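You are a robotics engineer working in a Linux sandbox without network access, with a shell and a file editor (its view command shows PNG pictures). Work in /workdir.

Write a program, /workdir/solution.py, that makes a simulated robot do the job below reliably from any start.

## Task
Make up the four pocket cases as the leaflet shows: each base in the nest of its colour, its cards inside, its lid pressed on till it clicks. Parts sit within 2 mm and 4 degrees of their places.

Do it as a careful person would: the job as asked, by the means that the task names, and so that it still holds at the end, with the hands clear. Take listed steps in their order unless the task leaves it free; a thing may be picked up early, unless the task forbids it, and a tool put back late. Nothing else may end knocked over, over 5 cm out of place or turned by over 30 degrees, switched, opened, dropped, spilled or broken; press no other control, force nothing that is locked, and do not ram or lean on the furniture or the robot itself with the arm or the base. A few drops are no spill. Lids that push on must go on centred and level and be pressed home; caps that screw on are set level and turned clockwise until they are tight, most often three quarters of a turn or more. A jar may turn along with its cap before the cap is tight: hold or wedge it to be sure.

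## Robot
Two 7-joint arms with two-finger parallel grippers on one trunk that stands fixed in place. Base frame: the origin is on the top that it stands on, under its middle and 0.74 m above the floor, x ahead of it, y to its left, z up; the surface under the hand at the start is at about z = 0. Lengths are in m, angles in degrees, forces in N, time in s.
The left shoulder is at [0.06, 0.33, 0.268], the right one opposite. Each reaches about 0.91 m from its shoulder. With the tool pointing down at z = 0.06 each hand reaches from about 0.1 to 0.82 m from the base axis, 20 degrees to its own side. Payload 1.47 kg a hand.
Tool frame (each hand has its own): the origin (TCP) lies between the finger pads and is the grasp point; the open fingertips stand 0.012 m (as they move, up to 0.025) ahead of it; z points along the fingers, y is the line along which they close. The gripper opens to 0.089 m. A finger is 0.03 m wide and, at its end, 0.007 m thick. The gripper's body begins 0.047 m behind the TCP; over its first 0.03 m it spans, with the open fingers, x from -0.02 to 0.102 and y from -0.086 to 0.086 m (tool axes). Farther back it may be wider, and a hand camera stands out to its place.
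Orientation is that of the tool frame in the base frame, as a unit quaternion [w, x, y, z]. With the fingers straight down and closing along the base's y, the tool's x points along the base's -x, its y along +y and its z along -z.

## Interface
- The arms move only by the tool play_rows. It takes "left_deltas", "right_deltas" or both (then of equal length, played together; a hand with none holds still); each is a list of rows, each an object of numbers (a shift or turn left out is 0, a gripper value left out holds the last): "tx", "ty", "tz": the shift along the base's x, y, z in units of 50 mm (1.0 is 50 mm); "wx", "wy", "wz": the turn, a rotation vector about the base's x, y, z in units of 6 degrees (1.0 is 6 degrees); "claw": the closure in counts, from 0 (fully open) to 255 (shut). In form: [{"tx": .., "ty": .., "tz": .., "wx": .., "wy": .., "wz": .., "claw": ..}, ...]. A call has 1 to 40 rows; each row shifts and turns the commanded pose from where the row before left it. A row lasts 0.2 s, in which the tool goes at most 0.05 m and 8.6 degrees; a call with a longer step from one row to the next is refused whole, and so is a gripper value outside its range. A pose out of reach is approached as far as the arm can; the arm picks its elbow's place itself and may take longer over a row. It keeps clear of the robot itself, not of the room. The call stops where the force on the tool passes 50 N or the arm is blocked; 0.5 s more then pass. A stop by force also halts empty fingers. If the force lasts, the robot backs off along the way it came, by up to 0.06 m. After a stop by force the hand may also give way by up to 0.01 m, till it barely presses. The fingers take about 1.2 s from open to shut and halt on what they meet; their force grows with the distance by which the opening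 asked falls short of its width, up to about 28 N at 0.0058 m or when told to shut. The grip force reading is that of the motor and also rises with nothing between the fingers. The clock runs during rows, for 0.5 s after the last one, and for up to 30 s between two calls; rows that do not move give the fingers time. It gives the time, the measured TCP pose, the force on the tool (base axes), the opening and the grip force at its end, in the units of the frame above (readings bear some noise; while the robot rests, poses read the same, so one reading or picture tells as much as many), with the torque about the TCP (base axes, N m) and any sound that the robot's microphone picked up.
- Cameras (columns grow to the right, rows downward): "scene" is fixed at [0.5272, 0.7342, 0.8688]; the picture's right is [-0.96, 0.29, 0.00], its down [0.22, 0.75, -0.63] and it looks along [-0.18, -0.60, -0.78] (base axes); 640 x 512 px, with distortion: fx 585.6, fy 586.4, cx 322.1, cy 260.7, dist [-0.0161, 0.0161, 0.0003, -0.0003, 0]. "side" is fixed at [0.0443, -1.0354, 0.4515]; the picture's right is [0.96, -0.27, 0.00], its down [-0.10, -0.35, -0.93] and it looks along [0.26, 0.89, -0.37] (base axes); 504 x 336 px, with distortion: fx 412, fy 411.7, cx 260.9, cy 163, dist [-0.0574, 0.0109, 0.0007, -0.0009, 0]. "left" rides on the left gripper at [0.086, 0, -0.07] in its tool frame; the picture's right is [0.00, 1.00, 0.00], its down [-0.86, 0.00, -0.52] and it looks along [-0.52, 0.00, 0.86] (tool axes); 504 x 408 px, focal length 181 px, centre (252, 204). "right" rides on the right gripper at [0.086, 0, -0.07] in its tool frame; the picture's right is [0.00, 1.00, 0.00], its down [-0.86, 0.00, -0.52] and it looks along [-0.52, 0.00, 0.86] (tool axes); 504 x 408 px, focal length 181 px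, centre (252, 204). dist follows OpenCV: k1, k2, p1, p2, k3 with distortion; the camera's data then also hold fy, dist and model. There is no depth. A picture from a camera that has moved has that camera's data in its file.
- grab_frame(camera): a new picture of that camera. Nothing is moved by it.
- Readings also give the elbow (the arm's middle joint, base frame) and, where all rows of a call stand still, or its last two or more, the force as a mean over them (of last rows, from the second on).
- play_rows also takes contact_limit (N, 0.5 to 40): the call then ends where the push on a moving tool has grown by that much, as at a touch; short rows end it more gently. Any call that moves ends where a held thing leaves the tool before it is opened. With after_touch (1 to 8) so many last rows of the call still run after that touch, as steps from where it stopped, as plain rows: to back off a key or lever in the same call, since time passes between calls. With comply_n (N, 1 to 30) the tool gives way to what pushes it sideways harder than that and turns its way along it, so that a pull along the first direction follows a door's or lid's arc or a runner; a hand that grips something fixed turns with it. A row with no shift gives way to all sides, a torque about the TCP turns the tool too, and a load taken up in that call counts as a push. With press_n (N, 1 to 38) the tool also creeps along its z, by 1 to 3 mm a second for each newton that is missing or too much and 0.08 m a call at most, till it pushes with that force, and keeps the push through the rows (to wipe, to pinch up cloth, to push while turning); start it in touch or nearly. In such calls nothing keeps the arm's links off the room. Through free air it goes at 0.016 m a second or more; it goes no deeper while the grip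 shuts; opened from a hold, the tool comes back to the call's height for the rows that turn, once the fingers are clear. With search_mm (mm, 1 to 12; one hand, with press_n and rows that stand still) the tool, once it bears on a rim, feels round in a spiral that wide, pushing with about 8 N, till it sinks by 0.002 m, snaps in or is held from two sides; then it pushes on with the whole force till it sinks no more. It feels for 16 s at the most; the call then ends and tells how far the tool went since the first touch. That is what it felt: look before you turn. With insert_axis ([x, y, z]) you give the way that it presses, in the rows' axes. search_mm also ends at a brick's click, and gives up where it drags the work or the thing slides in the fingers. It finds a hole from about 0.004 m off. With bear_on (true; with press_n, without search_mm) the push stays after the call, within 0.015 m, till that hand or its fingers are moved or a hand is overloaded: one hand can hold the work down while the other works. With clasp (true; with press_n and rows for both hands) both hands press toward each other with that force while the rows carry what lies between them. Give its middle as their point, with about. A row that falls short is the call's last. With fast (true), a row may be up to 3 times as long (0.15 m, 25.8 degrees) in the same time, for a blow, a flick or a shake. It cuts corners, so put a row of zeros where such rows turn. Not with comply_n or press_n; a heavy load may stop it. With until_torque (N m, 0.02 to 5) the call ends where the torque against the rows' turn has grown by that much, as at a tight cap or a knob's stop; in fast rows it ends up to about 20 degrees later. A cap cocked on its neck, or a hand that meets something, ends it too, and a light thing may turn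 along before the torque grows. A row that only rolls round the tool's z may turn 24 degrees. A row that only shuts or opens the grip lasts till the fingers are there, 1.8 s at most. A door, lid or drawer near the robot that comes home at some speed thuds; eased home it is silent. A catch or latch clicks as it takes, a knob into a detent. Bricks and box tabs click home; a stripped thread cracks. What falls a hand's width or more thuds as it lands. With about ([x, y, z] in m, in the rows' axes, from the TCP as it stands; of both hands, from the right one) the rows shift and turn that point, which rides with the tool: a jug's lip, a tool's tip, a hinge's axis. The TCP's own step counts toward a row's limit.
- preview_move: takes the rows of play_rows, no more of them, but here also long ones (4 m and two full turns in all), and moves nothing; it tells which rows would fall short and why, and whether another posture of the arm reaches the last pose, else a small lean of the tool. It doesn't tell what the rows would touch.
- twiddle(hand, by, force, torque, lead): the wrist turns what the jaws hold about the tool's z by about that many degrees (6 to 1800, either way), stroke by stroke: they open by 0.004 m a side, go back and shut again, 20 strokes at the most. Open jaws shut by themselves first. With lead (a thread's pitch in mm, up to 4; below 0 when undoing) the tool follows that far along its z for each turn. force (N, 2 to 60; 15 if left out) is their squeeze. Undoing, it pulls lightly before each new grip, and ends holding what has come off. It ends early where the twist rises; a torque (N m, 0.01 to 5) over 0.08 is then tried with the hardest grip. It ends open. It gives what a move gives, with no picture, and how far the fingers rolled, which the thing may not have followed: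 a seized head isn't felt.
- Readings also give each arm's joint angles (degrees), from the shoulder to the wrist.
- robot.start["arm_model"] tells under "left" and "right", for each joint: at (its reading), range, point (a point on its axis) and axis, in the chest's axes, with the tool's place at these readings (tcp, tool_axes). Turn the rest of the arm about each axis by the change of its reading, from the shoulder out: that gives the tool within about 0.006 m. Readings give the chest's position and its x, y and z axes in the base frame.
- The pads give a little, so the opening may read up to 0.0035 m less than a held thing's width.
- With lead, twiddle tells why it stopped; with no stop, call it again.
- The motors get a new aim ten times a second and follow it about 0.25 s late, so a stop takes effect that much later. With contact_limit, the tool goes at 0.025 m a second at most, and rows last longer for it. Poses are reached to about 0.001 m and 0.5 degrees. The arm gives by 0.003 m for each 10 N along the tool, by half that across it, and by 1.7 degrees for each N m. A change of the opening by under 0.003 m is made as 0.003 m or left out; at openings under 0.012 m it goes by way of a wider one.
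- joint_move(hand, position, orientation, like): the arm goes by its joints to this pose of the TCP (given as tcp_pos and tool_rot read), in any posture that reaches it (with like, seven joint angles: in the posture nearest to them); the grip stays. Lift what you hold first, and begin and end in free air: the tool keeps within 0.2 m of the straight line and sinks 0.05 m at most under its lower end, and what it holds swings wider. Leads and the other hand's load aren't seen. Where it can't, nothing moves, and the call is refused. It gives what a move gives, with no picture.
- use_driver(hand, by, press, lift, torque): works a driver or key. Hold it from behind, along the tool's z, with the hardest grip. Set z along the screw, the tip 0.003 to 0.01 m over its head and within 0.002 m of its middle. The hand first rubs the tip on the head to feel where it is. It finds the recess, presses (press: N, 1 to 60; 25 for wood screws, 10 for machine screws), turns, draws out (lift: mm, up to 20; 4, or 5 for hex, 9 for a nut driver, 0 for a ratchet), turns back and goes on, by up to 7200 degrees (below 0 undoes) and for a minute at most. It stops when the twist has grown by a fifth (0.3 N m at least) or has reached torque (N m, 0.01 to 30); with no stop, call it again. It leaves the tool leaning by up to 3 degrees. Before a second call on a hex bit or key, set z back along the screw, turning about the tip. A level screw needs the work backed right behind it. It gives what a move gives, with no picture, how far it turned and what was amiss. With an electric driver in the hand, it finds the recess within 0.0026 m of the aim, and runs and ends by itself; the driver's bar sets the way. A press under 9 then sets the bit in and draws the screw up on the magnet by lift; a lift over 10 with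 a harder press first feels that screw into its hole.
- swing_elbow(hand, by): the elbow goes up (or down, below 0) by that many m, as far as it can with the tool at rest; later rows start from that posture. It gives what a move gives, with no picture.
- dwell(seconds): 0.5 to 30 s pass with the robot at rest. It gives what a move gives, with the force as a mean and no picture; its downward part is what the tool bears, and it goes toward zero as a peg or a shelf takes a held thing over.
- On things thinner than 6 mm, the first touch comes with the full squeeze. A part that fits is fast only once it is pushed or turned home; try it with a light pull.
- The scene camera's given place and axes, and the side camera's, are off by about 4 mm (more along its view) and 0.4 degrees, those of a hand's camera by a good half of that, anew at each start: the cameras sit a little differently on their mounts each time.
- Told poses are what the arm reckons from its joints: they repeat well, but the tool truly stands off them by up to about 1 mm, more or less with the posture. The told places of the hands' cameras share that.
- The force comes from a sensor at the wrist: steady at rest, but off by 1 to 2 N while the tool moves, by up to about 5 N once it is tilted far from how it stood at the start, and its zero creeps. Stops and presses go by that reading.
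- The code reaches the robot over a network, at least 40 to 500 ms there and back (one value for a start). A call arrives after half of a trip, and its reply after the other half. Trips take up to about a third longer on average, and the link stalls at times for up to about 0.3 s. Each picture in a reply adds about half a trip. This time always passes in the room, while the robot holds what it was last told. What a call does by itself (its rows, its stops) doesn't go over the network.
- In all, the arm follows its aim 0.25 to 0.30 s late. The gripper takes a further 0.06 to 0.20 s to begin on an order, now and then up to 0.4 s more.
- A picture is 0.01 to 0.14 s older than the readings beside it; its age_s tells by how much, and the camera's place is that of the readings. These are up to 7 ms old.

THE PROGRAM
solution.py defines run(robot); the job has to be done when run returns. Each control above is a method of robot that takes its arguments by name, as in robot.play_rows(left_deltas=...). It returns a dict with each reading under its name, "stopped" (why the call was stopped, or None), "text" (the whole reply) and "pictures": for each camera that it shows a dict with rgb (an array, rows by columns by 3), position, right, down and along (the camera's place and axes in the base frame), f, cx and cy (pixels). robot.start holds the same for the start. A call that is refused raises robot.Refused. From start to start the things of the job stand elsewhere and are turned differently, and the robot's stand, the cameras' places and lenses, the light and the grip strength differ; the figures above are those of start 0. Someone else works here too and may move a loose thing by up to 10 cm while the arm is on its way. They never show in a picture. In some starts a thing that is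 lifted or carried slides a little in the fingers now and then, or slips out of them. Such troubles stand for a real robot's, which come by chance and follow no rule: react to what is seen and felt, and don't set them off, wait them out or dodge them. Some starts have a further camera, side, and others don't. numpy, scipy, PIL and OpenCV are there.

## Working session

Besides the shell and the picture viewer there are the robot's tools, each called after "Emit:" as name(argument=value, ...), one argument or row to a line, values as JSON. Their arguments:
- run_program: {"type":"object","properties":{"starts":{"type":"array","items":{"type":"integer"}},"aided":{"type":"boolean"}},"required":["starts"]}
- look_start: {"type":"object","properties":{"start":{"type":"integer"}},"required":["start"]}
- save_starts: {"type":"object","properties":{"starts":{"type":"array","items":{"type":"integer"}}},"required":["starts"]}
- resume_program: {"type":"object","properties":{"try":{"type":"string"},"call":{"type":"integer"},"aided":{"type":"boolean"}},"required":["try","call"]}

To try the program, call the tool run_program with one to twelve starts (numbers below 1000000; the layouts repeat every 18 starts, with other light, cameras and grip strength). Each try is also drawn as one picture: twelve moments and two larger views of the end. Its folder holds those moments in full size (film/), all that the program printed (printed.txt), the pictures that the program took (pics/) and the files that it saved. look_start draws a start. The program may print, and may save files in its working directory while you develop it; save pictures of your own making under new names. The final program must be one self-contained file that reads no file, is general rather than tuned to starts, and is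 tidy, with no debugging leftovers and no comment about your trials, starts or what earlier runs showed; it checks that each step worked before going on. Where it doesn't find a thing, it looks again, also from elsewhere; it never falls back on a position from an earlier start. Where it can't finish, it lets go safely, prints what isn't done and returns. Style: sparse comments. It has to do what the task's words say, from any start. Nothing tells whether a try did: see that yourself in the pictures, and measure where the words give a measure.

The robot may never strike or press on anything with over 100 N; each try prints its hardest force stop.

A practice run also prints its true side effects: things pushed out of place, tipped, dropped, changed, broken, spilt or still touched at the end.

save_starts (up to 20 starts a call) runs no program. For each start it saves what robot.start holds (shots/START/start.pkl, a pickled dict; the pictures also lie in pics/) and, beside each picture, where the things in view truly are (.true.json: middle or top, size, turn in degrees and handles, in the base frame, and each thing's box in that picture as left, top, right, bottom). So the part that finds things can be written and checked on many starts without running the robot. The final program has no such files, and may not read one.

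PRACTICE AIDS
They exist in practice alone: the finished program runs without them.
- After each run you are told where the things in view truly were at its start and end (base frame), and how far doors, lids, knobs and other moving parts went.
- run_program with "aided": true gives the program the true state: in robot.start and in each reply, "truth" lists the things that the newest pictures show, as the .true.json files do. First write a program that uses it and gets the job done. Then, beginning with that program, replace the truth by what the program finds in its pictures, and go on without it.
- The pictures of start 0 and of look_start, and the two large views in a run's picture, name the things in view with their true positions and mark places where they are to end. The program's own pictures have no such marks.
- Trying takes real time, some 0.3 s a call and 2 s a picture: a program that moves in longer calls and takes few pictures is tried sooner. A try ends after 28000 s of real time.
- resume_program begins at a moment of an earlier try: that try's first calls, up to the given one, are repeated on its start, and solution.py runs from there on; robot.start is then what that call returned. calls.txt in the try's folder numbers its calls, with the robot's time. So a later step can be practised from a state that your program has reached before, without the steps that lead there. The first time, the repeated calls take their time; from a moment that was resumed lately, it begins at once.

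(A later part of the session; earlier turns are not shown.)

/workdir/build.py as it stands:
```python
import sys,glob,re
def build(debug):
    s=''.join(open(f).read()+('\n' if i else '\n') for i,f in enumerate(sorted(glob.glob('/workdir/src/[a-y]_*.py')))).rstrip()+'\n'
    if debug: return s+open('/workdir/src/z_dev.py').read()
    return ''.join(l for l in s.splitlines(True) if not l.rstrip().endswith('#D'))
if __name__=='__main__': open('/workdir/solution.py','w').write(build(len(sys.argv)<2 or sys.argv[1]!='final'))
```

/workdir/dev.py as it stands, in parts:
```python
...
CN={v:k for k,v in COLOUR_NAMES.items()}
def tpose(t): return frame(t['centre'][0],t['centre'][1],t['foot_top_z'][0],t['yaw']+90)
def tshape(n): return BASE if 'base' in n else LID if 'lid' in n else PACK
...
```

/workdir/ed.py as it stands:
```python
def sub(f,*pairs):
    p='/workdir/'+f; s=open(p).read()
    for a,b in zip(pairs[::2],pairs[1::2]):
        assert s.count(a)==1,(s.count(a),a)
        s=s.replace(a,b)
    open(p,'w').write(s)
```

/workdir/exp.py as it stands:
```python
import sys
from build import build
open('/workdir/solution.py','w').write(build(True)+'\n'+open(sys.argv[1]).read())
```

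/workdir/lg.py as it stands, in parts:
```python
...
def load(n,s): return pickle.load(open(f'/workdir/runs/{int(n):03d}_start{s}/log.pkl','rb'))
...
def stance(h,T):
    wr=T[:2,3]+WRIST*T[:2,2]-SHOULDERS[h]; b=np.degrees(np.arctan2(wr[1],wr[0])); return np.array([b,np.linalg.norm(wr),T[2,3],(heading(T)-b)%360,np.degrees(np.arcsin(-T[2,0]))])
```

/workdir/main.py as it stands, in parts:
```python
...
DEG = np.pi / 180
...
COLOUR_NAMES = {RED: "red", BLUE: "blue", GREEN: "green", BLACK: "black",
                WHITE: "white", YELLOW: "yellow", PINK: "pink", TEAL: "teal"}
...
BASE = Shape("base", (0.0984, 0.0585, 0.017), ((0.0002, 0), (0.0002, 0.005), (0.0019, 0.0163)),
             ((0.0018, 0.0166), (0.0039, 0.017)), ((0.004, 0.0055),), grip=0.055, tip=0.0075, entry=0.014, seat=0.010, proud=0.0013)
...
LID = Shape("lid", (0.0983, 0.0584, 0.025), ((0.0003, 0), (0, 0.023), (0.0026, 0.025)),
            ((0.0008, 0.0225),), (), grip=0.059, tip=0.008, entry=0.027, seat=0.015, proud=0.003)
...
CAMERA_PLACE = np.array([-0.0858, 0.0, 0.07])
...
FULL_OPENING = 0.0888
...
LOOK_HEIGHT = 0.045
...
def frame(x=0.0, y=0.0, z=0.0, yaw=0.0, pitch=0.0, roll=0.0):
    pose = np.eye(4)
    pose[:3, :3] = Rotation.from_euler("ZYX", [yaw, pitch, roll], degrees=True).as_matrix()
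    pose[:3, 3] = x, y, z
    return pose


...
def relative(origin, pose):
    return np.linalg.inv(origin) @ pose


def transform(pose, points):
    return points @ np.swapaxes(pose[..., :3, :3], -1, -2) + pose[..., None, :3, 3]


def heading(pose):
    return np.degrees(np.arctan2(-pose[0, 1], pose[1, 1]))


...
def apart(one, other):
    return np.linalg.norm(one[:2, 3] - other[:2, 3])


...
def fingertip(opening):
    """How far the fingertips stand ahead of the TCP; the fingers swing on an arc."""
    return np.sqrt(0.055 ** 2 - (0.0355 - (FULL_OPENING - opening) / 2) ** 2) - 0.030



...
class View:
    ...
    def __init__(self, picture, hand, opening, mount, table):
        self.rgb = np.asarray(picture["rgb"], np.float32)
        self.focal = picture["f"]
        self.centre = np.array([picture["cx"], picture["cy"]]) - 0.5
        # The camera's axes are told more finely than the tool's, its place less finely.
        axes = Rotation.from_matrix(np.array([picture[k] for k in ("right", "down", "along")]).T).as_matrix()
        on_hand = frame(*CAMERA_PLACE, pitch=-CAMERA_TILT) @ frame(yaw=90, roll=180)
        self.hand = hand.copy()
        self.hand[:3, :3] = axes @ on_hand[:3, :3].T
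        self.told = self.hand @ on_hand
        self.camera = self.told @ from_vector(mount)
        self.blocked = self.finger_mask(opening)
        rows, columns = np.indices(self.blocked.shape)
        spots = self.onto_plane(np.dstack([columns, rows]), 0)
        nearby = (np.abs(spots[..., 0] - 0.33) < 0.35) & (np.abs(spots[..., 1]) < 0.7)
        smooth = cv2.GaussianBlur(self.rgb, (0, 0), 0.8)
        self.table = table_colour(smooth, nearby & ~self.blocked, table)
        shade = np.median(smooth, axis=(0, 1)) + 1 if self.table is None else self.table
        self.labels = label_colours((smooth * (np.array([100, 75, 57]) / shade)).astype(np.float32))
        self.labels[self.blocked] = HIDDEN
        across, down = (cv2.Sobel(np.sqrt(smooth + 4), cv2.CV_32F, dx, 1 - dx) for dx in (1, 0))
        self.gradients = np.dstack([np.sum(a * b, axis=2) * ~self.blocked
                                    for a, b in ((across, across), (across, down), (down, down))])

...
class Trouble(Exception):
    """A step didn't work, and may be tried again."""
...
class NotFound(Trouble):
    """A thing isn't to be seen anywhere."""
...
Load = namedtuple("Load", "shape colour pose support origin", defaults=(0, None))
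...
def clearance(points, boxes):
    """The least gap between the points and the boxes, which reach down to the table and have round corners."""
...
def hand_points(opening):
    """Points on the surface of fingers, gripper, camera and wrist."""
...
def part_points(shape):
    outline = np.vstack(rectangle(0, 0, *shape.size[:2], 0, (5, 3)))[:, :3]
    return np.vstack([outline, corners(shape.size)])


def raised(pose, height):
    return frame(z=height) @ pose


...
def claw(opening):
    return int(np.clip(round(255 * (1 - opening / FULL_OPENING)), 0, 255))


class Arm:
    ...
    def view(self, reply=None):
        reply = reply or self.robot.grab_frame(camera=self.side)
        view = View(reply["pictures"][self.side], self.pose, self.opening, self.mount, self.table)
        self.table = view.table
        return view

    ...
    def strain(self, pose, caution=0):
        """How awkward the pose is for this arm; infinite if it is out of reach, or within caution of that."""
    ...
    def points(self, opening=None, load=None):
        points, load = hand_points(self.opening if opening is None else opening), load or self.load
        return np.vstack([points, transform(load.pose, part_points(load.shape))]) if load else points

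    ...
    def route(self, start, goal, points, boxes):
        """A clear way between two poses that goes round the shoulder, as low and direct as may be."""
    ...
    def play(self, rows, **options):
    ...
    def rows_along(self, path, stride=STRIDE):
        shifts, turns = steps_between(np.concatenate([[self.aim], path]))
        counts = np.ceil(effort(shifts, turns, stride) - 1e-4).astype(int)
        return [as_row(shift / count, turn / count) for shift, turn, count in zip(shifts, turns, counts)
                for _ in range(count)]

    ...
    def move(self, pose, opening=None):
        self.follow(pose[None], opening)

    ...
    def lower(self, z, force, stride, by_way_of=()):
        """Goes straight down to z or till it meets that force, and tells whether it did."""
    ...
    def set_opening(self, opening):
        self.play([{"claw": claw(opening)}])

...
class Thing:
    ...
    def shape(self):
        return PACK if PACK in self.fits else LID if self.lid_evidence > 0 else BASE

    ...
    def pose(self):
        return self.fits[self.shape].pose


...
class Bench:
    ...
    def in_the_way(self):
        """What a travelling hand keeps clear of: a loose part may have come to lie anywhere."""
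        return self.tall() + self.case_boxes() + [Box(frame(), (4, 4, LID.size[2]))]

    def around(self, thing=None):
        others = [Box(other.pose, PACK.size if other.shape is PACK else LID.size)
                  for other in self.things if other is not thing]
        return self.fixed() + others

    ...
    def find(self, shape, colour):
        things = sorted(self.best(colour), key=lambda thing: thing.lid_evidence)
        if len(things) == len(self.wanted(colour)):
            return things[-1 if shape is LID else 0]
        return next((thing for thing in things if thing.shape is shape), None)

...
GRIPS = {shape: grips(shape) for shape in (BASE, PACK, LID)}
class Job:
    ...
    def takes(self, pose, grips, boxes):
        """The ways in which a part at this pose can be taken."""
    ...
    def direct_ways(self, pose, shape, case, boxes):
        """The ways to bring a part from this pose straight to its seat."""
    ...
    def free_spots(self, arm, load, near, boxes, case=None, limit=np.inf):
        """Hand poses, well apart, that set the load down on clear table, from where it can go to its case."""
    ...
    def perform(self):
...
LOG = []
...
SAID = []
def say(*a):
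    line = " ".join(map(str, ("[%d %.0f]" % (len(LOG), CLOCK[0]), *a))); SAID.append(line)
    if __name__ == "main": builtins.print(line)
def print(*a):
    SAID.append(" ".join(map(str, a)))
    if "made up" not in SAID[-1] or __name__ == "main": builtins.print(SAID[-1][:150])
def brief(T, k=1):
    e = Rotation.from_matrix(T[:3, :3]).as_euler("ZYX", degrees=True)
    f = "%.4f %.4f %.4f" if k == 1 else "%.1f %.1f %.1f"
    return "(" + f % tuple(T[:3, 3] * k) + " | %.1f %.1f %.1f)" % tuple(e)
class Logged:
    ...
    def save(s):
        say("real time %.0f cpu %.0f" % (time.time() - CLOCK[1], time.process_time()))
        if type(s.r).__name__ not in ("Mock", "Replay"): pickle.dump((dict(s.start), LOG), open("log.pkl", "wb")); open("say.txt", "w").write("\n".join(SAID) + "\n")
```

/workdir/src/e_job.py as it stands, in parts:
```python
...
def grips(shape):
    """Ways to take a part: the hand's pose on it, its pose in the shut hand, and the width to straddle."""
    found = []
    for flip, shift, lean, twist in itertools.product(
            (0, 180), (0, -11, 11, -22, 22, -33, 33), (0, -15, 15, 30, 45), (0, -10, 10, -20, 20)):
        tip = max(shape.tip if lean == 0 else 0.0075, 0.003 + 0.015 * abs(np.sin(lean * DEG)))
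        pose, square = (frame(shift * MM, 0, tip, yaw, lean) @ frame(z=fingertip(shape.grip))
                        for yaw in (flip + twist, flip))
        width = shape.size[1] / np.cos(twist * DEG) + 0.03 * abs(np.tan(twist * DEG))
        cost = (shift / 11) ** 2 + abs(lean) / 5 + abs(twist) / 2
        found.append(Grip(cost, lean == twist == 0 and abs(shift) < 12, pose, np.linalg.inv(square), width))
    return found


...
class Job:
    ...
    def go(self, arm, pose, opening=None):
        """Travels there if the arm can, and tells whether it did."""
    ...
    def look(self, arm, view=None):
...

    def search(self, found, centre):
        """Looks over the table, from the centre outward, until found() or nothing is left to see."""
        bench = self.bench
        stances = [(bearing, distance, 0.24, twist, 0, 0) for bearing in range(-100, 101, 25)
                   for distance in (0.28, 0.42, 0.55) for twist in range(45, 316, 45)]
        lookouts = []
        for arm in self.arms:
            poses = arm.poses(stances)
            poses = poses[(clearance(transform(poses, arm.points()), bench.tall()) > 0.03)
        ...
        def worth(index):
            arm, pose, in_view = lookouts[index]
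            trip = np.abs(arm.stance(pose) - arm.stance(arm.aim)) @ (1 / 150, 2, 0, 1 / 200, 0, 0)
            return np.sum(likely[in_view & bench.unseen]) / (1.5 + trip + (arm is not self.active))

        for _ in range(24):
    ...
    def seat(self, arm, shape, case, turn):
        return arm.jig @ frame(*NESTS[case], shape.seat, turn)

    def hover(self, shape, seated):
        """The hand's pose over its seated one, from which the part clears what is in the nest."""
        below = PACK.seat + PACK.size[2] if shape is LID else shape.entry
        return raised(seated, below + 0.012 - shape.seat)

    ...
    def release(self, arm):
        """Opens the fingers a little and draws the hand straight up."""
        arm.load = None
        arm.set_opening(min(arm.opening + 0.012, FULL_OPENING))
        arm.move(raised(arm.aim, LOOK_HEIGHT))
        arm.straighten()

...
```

View /workdir/runs/014_start53/film.png

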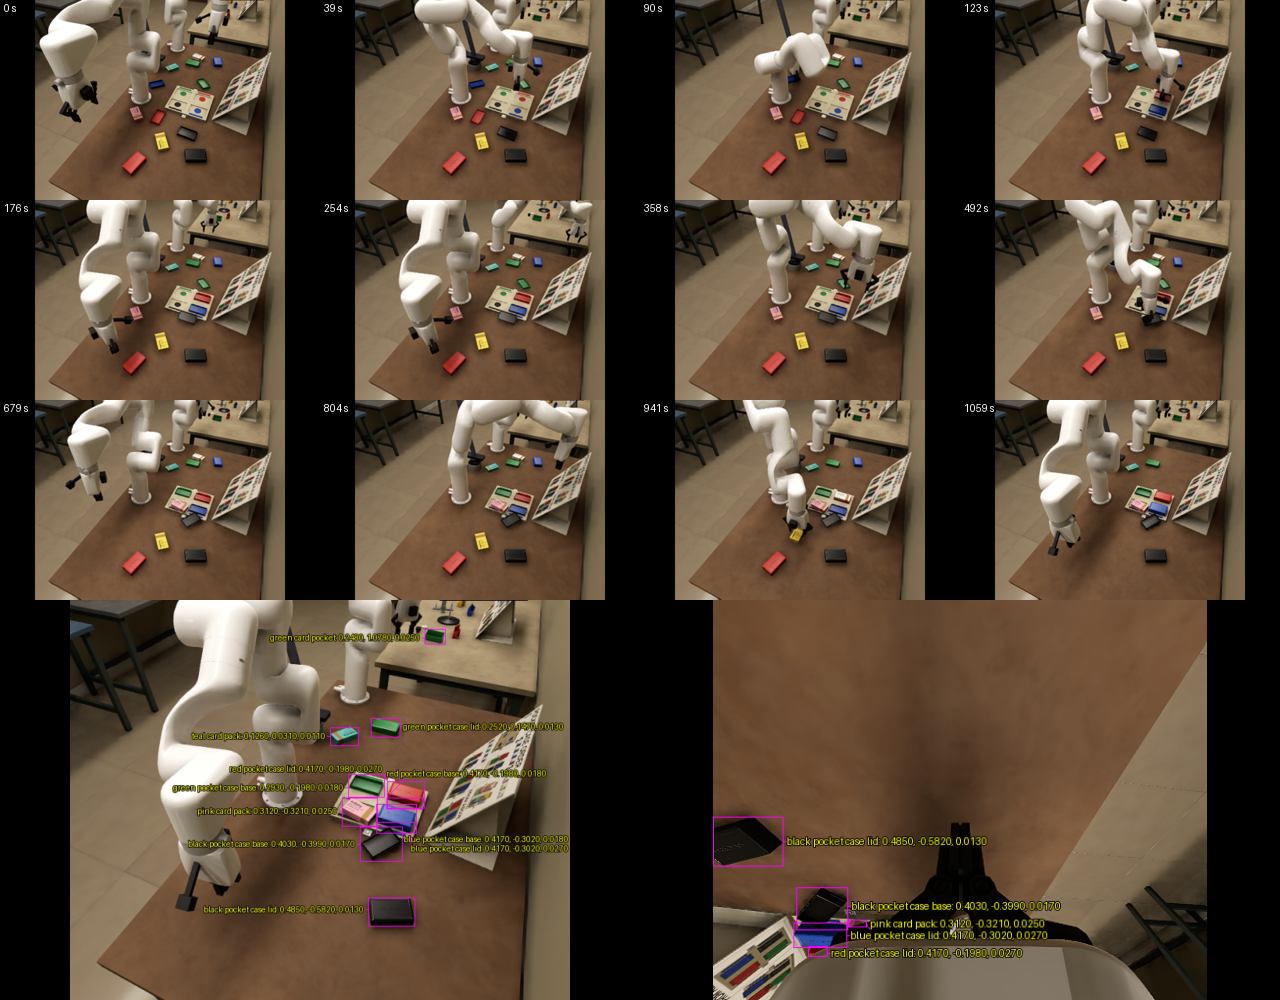

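```bash
cd /workdir && grep -B42 -A12 "didn't go in" runs/014_start47/say.txt | grep -v "hand) F None" | cut -c1-170; echo; grep -B38 -A10 "didn't go in" runs/014_start50/say.txt | grep -v "hand) F None"| cut -c1-170;  echo; grep -B38 -A10 "didn't go in" runs/014_start39/say.txt | grep -v "hand) F None"| cut -c1-170
```

```text
[81 125]   preview: right hand would fall short: row 9, 10, 11 (row 9: the arm would meet the other arm; short by 0.022 m and 9.0 degrees; another posture of the arm reac
[82 125]   preview: right hand would fall short: row 9, 10, 11 (row 9: the arm would meet the other arm; short by 0.015 m and 6.0 degrees; another posture of the arm reac
[83 125] plan right (0.1888 0.2462 0.0000 | 80.9 0.0 -0.0) grip (-10.9 0.0 29.3 | 180.0 30.0 0.0) 0.075 turn None ev -3.5 w 2.0 [ 76.37   0.46 184.54]
[86 130] plan right (0.1894 0.2489 -0.0001 | 81.0 0.0 0.0) grip (-10.9 0.0 29.3 | 180.0 30.0 0.0) 0.075 turn None ev -5.7 w 2.8 [ 76.35   0.46 184.66]
[92 137]   in hand 0.0549 (0.8 0.2 -1.8 | 0.4 -0.4 0.1) sup 0.63 sc 0.64
[92 137] == base blue
[96 145]   set down (0.3307 0.3601 -0.0002 | 89.9 0.0 -0.0)
[103 159] plan left (0.3325 0.3596 0.0000 | 90.2 -0.0 0.0) grip (0.0 0.0 29.3 | 180.0 0.0 0.0) 0.075 turn 0 ev -3.6 w 3.3 [  6.21   0.27 264.02]
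[106 162] plan left (0.3153 0.4586 -0.0002 | 90.8 -0.0 0.0) grip (-11.0 0.0 29.3 | 180.0 0.0 0.0) 0.068 turn 0 ev -0.7 w 2.1 [ 24.73   0.28 246.05]
[112 170]   in hand 0.0549 (0.4 -0.1 0.3 | 0.0 -0.2 -0.0) sup 0.88 sc 0.76
[114 174]   hover jig (-0.4 0.0 0.1 | 0.0 -0.0 -0.0) sup 0.93 part sup 0.59
[116 178]   down [0. 0.] (-0.7 0.5 4.5 | -0.1 0.2 0.0)
[117 180]   down [1.2 0. ] (0.4 0.3 4.5 | -0.1 0.2 0.0)
[118 181]   down [-1.2  0. ] (-1.4 -0.1 4.7 | -0.1 0.2 0.0)
[119 183]   down [0.6 1. ] (-0.2 0.6 4.4 | -0.1 0.2 0.0)
[120 185]   down [-0.6 -1. ] (-1.2 -0.5 4.5 | -0.1 0.2 0.0)
[121 187]   down [-0.6  1. ] (-1.4 0.5 4.5 | -0.1 0.2 0.0)
[122 189]   down [ 0.6 -1. ] (-0.2 -0.6 4.5 | -0.1 0.2 0.0)
[123 191]   down [2.4 0. ] (2.0 0.5 4.3 | -0.1 0.2 0.0)
[124 192]   down [1.7 1.7] (1.5 0.8 4.6 | -0.1 0.1 -0.3)
[125 194]   down [0.  2.4] (-0.5 0.6 4.8 | 0.0 0.1 -0.3)
[126 195]   down [-1.7  1.7] (-1.2 0.9 4.6 | 0.0 0.1 -0.3)
[127 197]   down [-2.4  0. ] (-1.3 0.7 4.6 | -0.1 -0.0 -0.1)
[128 199]   down [-1.7 -1.7] (-1.0 -0.4 4.7 | 0.0 -0.0 -0.1)
[129 200]   down [-0.  -2.4] (-1.0 -0.7 4.5 | -0.1 0.1 0.2)
[130 202]   down [ 1.7 -1.7] (0.9 -0.6 4.3 | -0.1 0.2 0.0)
blue base: it didn't go in
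[131 203] == base blue
[135 210]   set down (0.3606 -0.1502 0.0051 | 0.2 0.1 -0.0)
[141 214] plan left (0.3606 -0.1500 0.0001 | -179.7 0.0 0.0) grip (0.0 0.0 29.3 | 0.0 0.0 0.0) 0.075 turn 180 ev -8.8 w 4.8 [-57.94   0.57 238.25]
[147 222]   in hand 0.0549 (-0.0 -0.0 -0.5 | 0.0 -0.0 -0.2) sup 0.93 sc 0.74
[149 224]   hover jig (0.1 -0.0 0.0 | -0.0 -0.0 -0.0) sup 0.93 part sup 0.83
[151 229]   down [0. 0.] (-0.0 0.2 -0.5 | 0.1 -0.0 -0.1)
[154 231] == base green
[155 231] plan left (0.3604 0.2289 0.0000 | -14.8 0.0 0.0) grip (0.0 0.0 29.3 | 180.0 0.0 0.0) 0.075 turn 0 ev -9.9 w 1.8 [-18.61   0.32 183.79]
[161 239]   in hand 0.0549 (-0.4 -0.3 0.2 | -0.0 0.2 0.1) sup 0.89 sc 0.72
[163 242]   hover jig (-0.0 0.1 0.4 | 0.0 0.0 -0.0) sup 0.95 part sup 0.91

[289 386]   in hand 0.0500 (-0.3 0.1 -0.4 | 0.1 0.2 0.0) sup 0.89 sc 0.79
[291 391]   hover jig (-0.2 -0.0 -0.1 | 0.0 -0.0 0.0) sup 0.94 part sup 0.82
[293 396]   down [0. 0.] (-0.2 0.0 -0.3 | -0.2 -0.0 0.2)
[298 401] == lid black
[299 401] plan right (0.5811 -0.5441 0.0000 | -8.1 -0.0 0.0) grip (0.0 0.0 29.0 | 180.0 0.0 0.0) 0.074 turn 0 ev 1.8 w 2.3 [-22.33   0.56 194.25]
[305 412]   in hand 0.0592 (-0.7 0.0 -0.4 | 0.0 0.2 0.0) sup 0.61 sc 0.62
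[307 416]   hover jig (-0.0 0.0 -0.1 | -0.0 0.0 0.0) sup 0.90 part sup 0.78
[309 421]   down [0. 0.] (-0.2 -0.2 21.2 | -0.2 0.0 -0.0)
[310 423]   down [1.2 0. ] (0.6 -0.3 21.2 | 0.4 0.1 -0.0)
[311 426]   down [-1.2  0. ] (-2.5 -0.6 10.8 | 0.2 0.5 -0.1)
[312 430]   down [0.6 1. ] (-0.1 0.6 11.1 | 0.1 0.1 -0.0)
[313 434]   down [-0.6 -1. ] (-0.5 -1.5 11.1 | 0.2 0.0 -0.0)
[314 439]   down [-0.6  1. ] (-1.2 0.8 11.2 | 0.2 0.1 -0.0)
[315 442]   down [ 0.6 -1. ] (0.0 -1.7 20.9 | 0.1 0.4 -0.0)
[316 444]   down [2.4 0. ] (1.7 -0.7 20.9 | 0.1 0.4 -0.0)
[317 446]   down [1.7 1.7] (0.4 1.3 20.8 | 0.0 0.2 0.1)
[318 448]   down [0.  2.4] (-0.5 2.2 21.5 | 0.0 -0.2 0.1)
[319 452]   down [-1.7  1.7] (-2.4 1.7 11.2 | 0.1 -0.1 0.1)
[320 456]   down [-2.4  0. ] (-2.7 -0.1 4.8 | 0.0 0.1 0.1)
[321 461]   down [-1.7 -1.7] (-1.9 -1.4 11.1 | 0.0 0.1 0.1)
[322 465]   down [-0.  -2.4] (-0.1 -2.4 11.4 | 0.0 0.1 0.1)
[323 468]   down [ 1.7 -1.7] (2.2 -2.4 21.0 | 0.0 0.2 0.1)
black lid: it didn't go in
[324 469] == lid black
[328 476]   set down (0.3003 -0.3603 0.0058 | 0.0 -0.1 0.0)
[332 478] plan right (0.2973 -0.3599 0.0002 | -179.9 -0.0 0.0) grip (0.0 0.0 29.0 | 0.0 0.0 0.0) 0.074 turn 180 ev 2.0 w 4.8 [ -7.18   0.24 187.28]
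[338 486]   in hand 0.0596 (-0.1 -0.2 0.3 | -0.1 -0.0 0.1) sup 0.70 sc 0.62
[340 489]   hover jig (-0.2 0.3 -0.2 | -0.1 0.0 0.0) sup 0.90 part sup 0.87
[342 496]   down [0. 0.] (-0.7 -0.3 0.8 | -0.1 -0.1 0.1)
[348 505]     right stopped in row 11 (right hand) F snap [ 0.2948 -0.2008  0.0642] [-1.5, -0.6, 3.4]
[348 505]   pressed (-1.3 -0.4 -0.1 | 0.1 -0.1 0.0) 1

[272 356]   in hand 0.0547 (0.1 -0.0 -0.7 | 0.2 -0.0 -0.2) sup 0.72 sc 0.59
[274 359]   hover jig (-0.7 0.3 -0.3 | -0.0 0.0 0.0) sup 0.97 part sup 0.68
[276 364]   down [0. 0.] (-0.3 0.1 -0.1 | 0.2 -0.2 0.1)
[279 366] == base red
[280 366] plan left (0.3274 -0.1771 0.0000 | 0.4 0.0 -0.0) grip (0.0 0.0 29.3 | 180.0 0.0 0.0) 0.075 turn 0 ev -1.3 w 2.0 [-62.2    0.57 242.6 ]
[286 377]   in hand 0.0547 (-0.0 0.0 0.1 | 0.1 0.1 0.1) sup 0.86 sc 0.70
[288 381]   hover jig (-0.4 -0.2 -0.4 | 0.0 -0.0 0.0) sup 0.94 part sup 0.74
[290 384]   down [0. 0.] (-0.5 0.3 18.9 | 0.1 -0.1 -0.0)
[291 386]   down [1.2 0. ] (1.2 0.8 19.1 | 0.1 -0.1 -0.0)
[292 389]   down [-1.2  0. ] (-0.8 0.5 19.0 | 0.1 -0.1 -0.0)
[293 391]   down [0.6 1. ] (1.3 1.2 18.9 | 0.1 -0.1 -0.0)
[294 393]   down [-0.6 -1. ] (-0.4 -0.6 19.0 | 0.1 -0.2 -0.1)
[295 395]   down [-0.6  1. ] (-0.3 1.8 18.9 | 0.1 -0.1 -0.1)
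[296 397]   down [ 0.6 -1. ] (0.9 -0.5 19.1 | 0.1 -0.1 -0.0)
[297 400]   down [2.4 0. ] (2.7 0.6 19.0 | 0.1 -0.2 -0.1)
[298 402]   down [1.7 1.7] (1.7 2.4 19.1 | 0.1 -0.1 -0.1)
[299 404]   down [0.  2.4] (0.2 2.7 19.0 | 0.1 -0.1 -0.1)
[300 405]   down [-1.7  1.7] (-1.3 1.9 18.7 | 0.1 -0.1 -0.1)
[301 407]   down [-2.4  0. ] (-1.6 0.4 18.9 | 0.1 -0.1 -0.1)
[302 409]   down [-1.7 -1.7] (-1.3 -1.5 18.9 | 0.1 -0.1 -0.0)
[303 411]   down [-0.  -2.4] (0.6 -1.8 19.0 | 0.0 -0.1 -0.0)
[304 413]   down [ 1.7 -1.7] (2.1 -0.9 19.1 | 0.1 -0.1 -0.1)
red base: it didn't go in
[305 414] == base red
[309 422]   set down (0.3895 0.3902 0.0025 | -0.0 0.0 -0.2)
[313 425] plan left (0.3891 0.3907 0.0000 | -0.1 -0.0 0.0) grip (0.0 0.0 29.3 | 180.0 0.0 0.0) 0.075 turn 0 ev -5.3 w 4.0 [ 10.46   0.33 169.43]
[319 434]   in hand 0.0547 (-0.4 0.1 0.4 | 0.1 0.0 -0.1) sup 0.93 sc 0.72
[321 437]   hover jig (-0.3 -0.6 -0.5 | -0.0 -0.0 -0.0) sup 0.94 part sup 0.69
[323 441]   down [0. 0.] (-0.3 -0.3 8.2 | 0.0 0.2 -0.1)
[324 443]   down [1.2 0. ] (1.0 -0.4 7.7 | 0.0 -0.2 -0.2)
```

```bash
cd /workdir && grep -B6 -A6 "neither" runs/014_start47/say.txt | head -24 | cut -c1-280; grep -h "things" runs/014_start47/say.txt; for s in 44 47 50 53; do grep -B3 "has shifted" runs/014_start$s/say.txt | cut -c1-200; done; pip list 2>/dev/null | head -30
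```

```text
[283 404]   hover jig (0.2 0.4 -0.3 | -0.0 0.0 -0.0) sup 0.98 part sup 0.93
[285 409]     right stopped in row 14 (right hand) F None [ 0.3675 -0.0026  0.0511] [0.2, 0.9, 0.0]
[285 409]   down [0. 0.] (-0.5 0.1 -0.0 | -0.1 0.0 0.1)
[288 411] == lid red
[289 411]   preview: right hand would fall short: row 9, 10, 11 (row 9: the arm would meet the robot's body; short by 0.006 m and 0.0 degrees; another posture of the arm reaches the last pose)
[290 411]   preview: right hand would fall short: row 9, 10, 11 (row 9: the arm would meet the robot's body; short by 0.006 m and 0.0 degrees; another posture of the arm reaches the last pose)
red lid: neither hand can take it
[290 411] == lid red
[291 411]   preview: right hand would fall short: row 9, 10, 11 (row 9: the arm would meet the robot's body; short by 0.006 m and 0.0 degrees; another posture of the arm reaches the last pose)
[292 411]   preview: right hand would fall short: row 9, 10, 11 (row 9: the arm would meet the robot's body; short by 0.006 m and 0.0 degrees; another posture of the arm reaches the last pose)
red lid: neither hand can take it
[292 411] == lid red
[293 411]   preview: right hand would fall short: row 9, 10, 11 (row 9: the arm would meet the robot's body; short by 0.006 m and 0.0 degrees; another posture of the arm reaches the last pose)
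[294 411]   preview: right hand would fall short: row 9, 10, 11 (row 9: the arm would meet the robot's body; short by 0.006 m and 0.0 degrees; another posture of the arm reaches the last pose)
red lid: neither hand can take it
[294 411] == lid red
[295 411]   preview: right hand would fall short: row 9, 10, 11 (row 9: the arm would meet the robot's body; short by 0.006 m and 0.0 degrees; another posture of the arm reaches the last pose)
[296 411]   preview: right hand would fall short: row 9, 10, 11 (row 9: the arm would meet the robot's body; short by 0.006 m and 0.0 degrees; another posture of the arm reaches the last pose)
red lid: neither hand can take it
[296 411] == lid red
[297 411]   preview: right hand would fall short: row 9, 10, 11 (row 9: the arm would meet the robot's body; short by 0.006 m and 0.0 degrees; another posture of the arm reaches the last pose)
[298 411]   preview: right hand would fall short: row 9, 10, 11 (row 9: the arm would meet the robot's body; short by 0.006 m and 0.0 degrees; another posture of the arm reaches the last pose)
red lid: neither hand can take it
[298 411] == lid red
[30 53] things [('blue', 'l', 1.4), ('green', 'l', 1.6), ('green', 'b', 2.4), ('black', 'b', 2.4), ('white', 'c', 0.7), ('red', 'l', 1.2), ('blue', 'b', 2.0), ('black', 'l', 1.7), ('yellow', 'c', 2.1), ('red', 'b', 1.6), ('teal', 'c', 1.3), ('pink', 'c', 0.9)]
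[318 465] plan left (0.4096 0.5534 0.0004 | 178.3 -0.0 -0.0) grip (0.0 0.0 29.0 | 0.0 0.0 0.0) 0.074 turn 180 ev 1009.7 w 3.5 [ 32.58   0.41 145.69]
[326 479]   in hand 0.0596 (0.0 -0.1 0.1 | 0.0 0.1 -0.1) sup 0.68 sc 0.63
[328 484]   hover jig (0.2 0.3 -0.2 | 0.0 -0.0 -0.0) sup 0.97 part sup 0.28
blue lid: it has shifted in the fingers
[307 411] plan right (0.3451 -0.4250 0.0001 | 83.5 -0.0 -0.0) grip (0.0 0.0 29.0 | 0.0 0.0 0.0) 0.074 turn 180 ev 0.9 w 1.4 [-18.43   0.3  101.95]
[313 427]   in hand 0.0591 (0.7 0.1 -0.3 | 0.0 -0.4 0.0) sup 0.84 sc 0.69
[315 432]   hover jig (0.2 0.4 -0.4 | 0.0 -0.0 -0.0) sup 0.98 part sup 0.37
black lid: it has shifted in the fingers
[249 330] plan right (0.1504 0.0305 0.0002 | -120.0 -0.0 -0.0) grip (0.0 0.0 37.1 | 0.0 0.0 0.0) 0.066 turn 0 ev 0.0 w 5.2 [ 75.92   0.37 164.09]
[255 338]   in hand 0.0500 (0.6 -0.1 -0.6 | 0.1 0.0 -0.2) sup 0.93 sc 0.65
[257 343]   hover jig (0.0 0.0 -0.2 | -0.0 -0.0 -0.0) sup 0.93 part sup 0.27
teal card pack: it has shifted in the fingers
[691 996] plan right (0.4223 0.2414 0.0000 | 108.0 -0.0 -0.0) grip (0.0 0.0 29.0 | 180.0 0.0 0.0) 0.074 turn 0 ev 9.7 w 1.6 [ 57.62   0.68 230.34]
[698 1005]   in hand 0.0592 (-0.3 -0.2 -0.1 | 0.1 0.1 -0.2) sup 0.68 sc 0.70
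[700 1012]   hover jig (-0.4 -0.3 -0.0 | -0.0 -0.0 0.0) sup 0.83 part sup 0.15
blue lid: it has shifted in the fingers
```

```bash
cd /workdir && grep -l Replay *.py; cat > rp.py <<'E'
"""Replays a logged try up to a call, and gives the job as it stood then."""
from lg import *
import io,contextlib
class Stop(Exception): pass
class Refused(Exception): pass
class Replay:
    Refused=Refused
    def __init__(s,st,L,n): s.start=st; s.L=L; s.i=0; s.n=n
    def __getattr__(s,name):
        def call(**k):
            if s.i>=s.n: raise Stop
            nm,kk,o=s.L[s.i]; s.i+=1
            assert nm==name,(s.i,nm,name)
            if isinstance(o,str): raise Refused(o)
            return o
        return call
def replay(n,s,upto):
    st,L=load(n,s); job=Job(Logged(Replay(st,L,upto)))
    with contextlib.redirect_stdout(io.StringIO()):
        try: job.perform()
        except Stop: pass
    return job,L
E
cat > t10.py <<'E'
from rp import *
job,L=replay(14,47,288)
b=job.bench; th=b.find(LID,RED); pose=th.fits[LID].pose; boxes=b.around(th)
print(brief(pose),[(COLOUR_NAMES[t.colour],brief(t.pose)) for t in b.things])
ways=sorted([*job.direct_ways(pose,LID,RED,boxes),*job.takes(pose,GRIPS[LID],boxes)],key=lambda w:w.cost+5*(w.turn is None))
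print(len(ways))
for w in ways[:60]:
    arm=w.arm; hand=pose@w.grip.pose; load=Load(LID,RED,w.grip.held); bx=b.in_the_way()
    r=arm.route(arm.aim,raised(hand,LOOK_HEIGHT),arm.points(w.opening),bx)
    e=list(itertools.islice(job.free_spots(arm,load,pose,boxes),2))
    print(arm.side,round(w.cost,1),brief(w.grip.pose,1000),w.turn,arm.stance(hand)[[0,1,3]].round(3),r is not None,len(e),[arm.route(hand,raised(x,.03),arm.points(.059,load),bx) is not None for x in e])
E
python3 t10.py
```

```text
main.py
solution.py
(0.2192 -0.3815 0.0000 | 28.5 0.0 -0.0) [('blue', '(0.4212 0.5382 0.0001 | 68.8 -0.0 -0.0)'), ('green', '(0.2334 0.5108 -0.0001 | 98.2 0.0 0.0)'), ('red', '(0.2192 -0.3815 0.0000 | 28.5 0.0 -0.0)'), ('black', '(0.3451 -0.4250 0.0001 | 83.5 -0.0 -0.0)'), ('red', '(0.1969 -0.3362 0.0001 | -131.9 0.0 0.0)')]
1
right 30.9 (-47.0 -5.1 28.5 | -160.0 45.0 0.0) None [-88.72    0.209 317.232] True 2 [True, True]
```

```bash
cd /workdir && python3 - <<'E'
from ed import sub
sub('src/e_job.py',
'''        tip = max(shape.tip if lean == 0 else 0.0075, 0.003 + 0.015 * abs(np.sin(lean * DEG)))
''','''        tip = (shape.tip if lean == 0 or shape is BASE else 0.004) + 0.015 * abs(np.sin(lean * DEG))
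''',
'''    def search(self, found, centre):''','''    def trip(self, arm, pose):
        """Roughly how much trouble it is for the arm to get there."""
        return np.abs(arm.stance(pose) - arm.stance(arm.aim)) @ (1 / 150, 2, 0, 1 / 200, 0, 0) + (arm is not self.active)

    def inspect(self, place, count):
        """Close pictures of a place on the bench, from sides that differ."""
        tall, views = self.bench.tall(), []
        poses = np.array([frame(*place, z, yaw) @ frame(x, y) for z in (0.12, 0.2) for yaw in range(0, 360, 30)
                          for x, y in ((-0.02, 0.08), (-0.02, -0.08), (-0.03, 0), (0.07, 0))])
        sights = np.linspace(transform(poses, CAMERA_PLACE[None])[:, 0], (*place, 0.03), 8, axis=1)
        clear = (clearance(transform(poses, hand_points(FULL_OPENING)), tall) > 0.02) & (clearance(sights, tall) > 0)
        lookouts = [(arm, pose, sight[0]) for arm in self.arms for pose, sight in zip(poses[clear], sights[clear])
                    if arm.strain(pose) < np.inf]

        def cost(index):
            arm, pose, eye = lookouts[index]
            sameness = sum(max(0.14 - np.linalg.norm((eye - view.camera[:3, 3])[:2]), 0) for view in views)
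            return 2 * self.trip(arm, pose) + arm.strain(pose) / 2 + 20 * pose[2, 3] + 50 * sameness

        for _ in range(count + 8):
            if lookouts and len(views) < count:
                arm, pose, _ = lookouts.pop(min(range(len(lookouts)), key=cost))
                if self.go(arm, pose, FULL_OPENING):
                    views.append(arm.view())
        return views

    def search(self, found, centre):''',
'''            trip = np.abs(arm.stance(pose) - arm.stance(arm.aim)) @ (1 / 150, 2, 0, 1 / 200, 0, 0)
            return np.sum(likely[in_view & bench.unseen]) / (1.5 + trip + (arm is not self.active))
''','''            return np.sum(likely[in_view & bench.unseen]) / (1.5 + self.trip(arm, pose))
''')
E
cat > x2.py <<'E'
import copy
SAMPLES = []
def truth_of(name):
    for n, k, o in LOG[::-1]:
        if n == "grab_frame":
            for t in o.get("truth", []):
                if t["name"] == name: return t
class Exp(Job):
    drops = None
    def crude(self, name, shape, colour, case):
        t = truth_of(name); c = t["centre"]
        hands = [(arm, frame(c[0], c[1], max(c[2] - 0.004, 0.008) + fingertip(shape.grip), t["yaw"] + 90 + f)) for arm in self.arms for f in (0, 180)]
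        for arm, hand in sorted(hands, key=lambda h: h[0].strain(h[1]) + self.trip(*h)):
            if arm.strain(hand) < np.inf and self.go(arm, raised(hand, 0.07), shape.grip + 0.022): break
        else: return "noreach"
        arm.move(raised(hand, 0.035))
        arm.lower(hand[2, 3], 4, 0.004); short = arm.pose[2, 3] - hand[2, 3]
        arm.set_opening(0); w = arm.opening
        if w < 0.01:
            self.release(arm); return "missed short %.3f" % short
        arm.aim = arm.pose
        held = relative(arm.pose, frame(*arm.pose[:2, 3], c[2] - shape.size[2] / 2 + 0.012, heading(arm.pose)))
        arm.move(raised(arm.aim, 0.06)); w2 = arm.opening
        if w2 < 0.01: return "lost short %.3f w %.4f" % (short, w)
        arm.view()
        arm.load = Load(shape._replace(grip=w2), colour, held, 0, hand)
        for spot in itertools.islice(self.free_spots(arm, arm.load, arm.pose @ held, self.bench.around()), 5):
            if self.go(arm, raised(spot, 0.05)):
                arm.lower(0.022, 3, 0.003); self.release(arm); self.look(arm); break
        t = truth_of(name)
        return "short %.3f w %.4f %.4f -> z %.3f tilt %d" % (short, w, w2, t["centre"][2], t["tilt"])
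    def put_in(self, arm, case, turn):
        load = arm.load; shape, colour = load.shape, load.colour
        if self.drops is None: self.drops = {}; self.rng = np.random.default_rng(int(abs(self.bench.jig[0, 3]) * 1e7))
        key = (shape.name, case); self.drops[key] = self.drops.get(key, 0) + 1
        if self.drops[key] > 1 + (len(SAMPLES) % 2): return Job.put_in(self, arm, case, turn)
        goal = self.hover(shape, self.seat(arm, shape, case, turn) @ np.linalg.inv(load.pose))
        path = arm.route(arm.aim, goal, arm.points(), self.bench.in_the_way())
        rows = arm.rows_along(path)
        P = []; T = arm.aim.copy()
        for r in rows:
            T = T.copy(); T[:3, 3] += np.array([r[x] for x in ("tx", "ty", "tz")]) * .05
            T[:3, :3] = Rotation.from_rotvec(np.array([r[x] for x in ("wx", "wy", "wz")]) * 6, degrees=True).as_matrix() @ T[:3, :3]; P.append(T)
        P = np.array(P)
        near = clearance(transform(P @ load.pose, part_points(shape)) * (1, 1, 0), self.bench.around()) < 0.0
        ks = [k for k in range(2, min(len(rows), 38)) if near[k] and apart(P[k], goal) > 0.012] or [min(len(rows), 38) - 1]
        k = int(self.rng.choice(ks))
        rows = rows[:k + 2] + [{}]; rows[k]["claw"] = claw(shape.grip + 0.008)
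        origin = arm.pose; arm.load = None
        arm.play(rows); arm.aim = arm.pose
        place = (P[k] @ load.pose)[:2, 3]
        arm.move(raised(arm.aim, max(0.12 - arm.aim[2, 3], 0.001)), FULL_OPENING)
        first = len(LOG)
        views = self.inspect(place, 3)
        name = COLOUR_NAMES[colour] + {"base": " pocket case base", "lid": " pocket case lid", "card pack": " card pack"}[shape.name]
        t = truth_of(name)
        sample = dict(name=name, truth=t, place=place, held=P[k] @ load.pose, stop=arm.pose, views=copy.deepcopy(views), jig=self.active.jig, all=LOG[-1][2].get("truth"),
                      cases={c: [s.name for s in v] for c, v in self.bench.cases.items()}, boxes=[tuple(b) for b in self.bench.around()],
                      things=[(x.colour, x.shape.name, x.pose) for x in self.bench.things], tall=[tuple(b) for b in self.bench.leaflet])
        sample["views"] = [{k: v for k, v in vars(x).items() if k not in ("gradients",)} for x in views]
        for v in sample["views"]: v["rgb"] = v["rgb"].astype("u1")
        SAMPLES.append(sample)
        flat = t["tilt"] < 2 and t["foot_top_z"][0] < 0.001
        result = "flat"
        if flat:
            for v in views: self.look(self.active, v)
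        else:
            for attempt in range(2):
                result = self.crude(name, shape, colour, case)
                say("CRUDE", result)
                t2 = truth_of(name)
                if "->" in result: break
                self.inspect(np.array(t2["centre"][:2]), 1)
            t2 = truth_of(name)
            if t2["tilt"] > 2 or t2["foot_top_z"][0] > 0.001:
                say("DROP", name, len(views), t["centre"], t["tilt"], t["size"], result); raise NotFound("abandoned")
        say("DROP", name, len(views), t["centre"], t["tilt"], t["size"], result)
        raise Trouble("x")
    def put_in_safe(self): pass
_print = print
def print(*a): SAID.append(" ".join(map(str, a)))
def run(robot):
    robot = Logged(robot); SAMPLES.clear()
    job = Exp(robot)
    try: job.perform()
    except Trouble as e: say("stopped", e)
    finally:
        robot.save(); pickle.dump(SAMPLES, open("samples.pkl", "wb"))
E
python3 exp.py x2.py; python3 -c "import solution"
```

```text
(no output)
```

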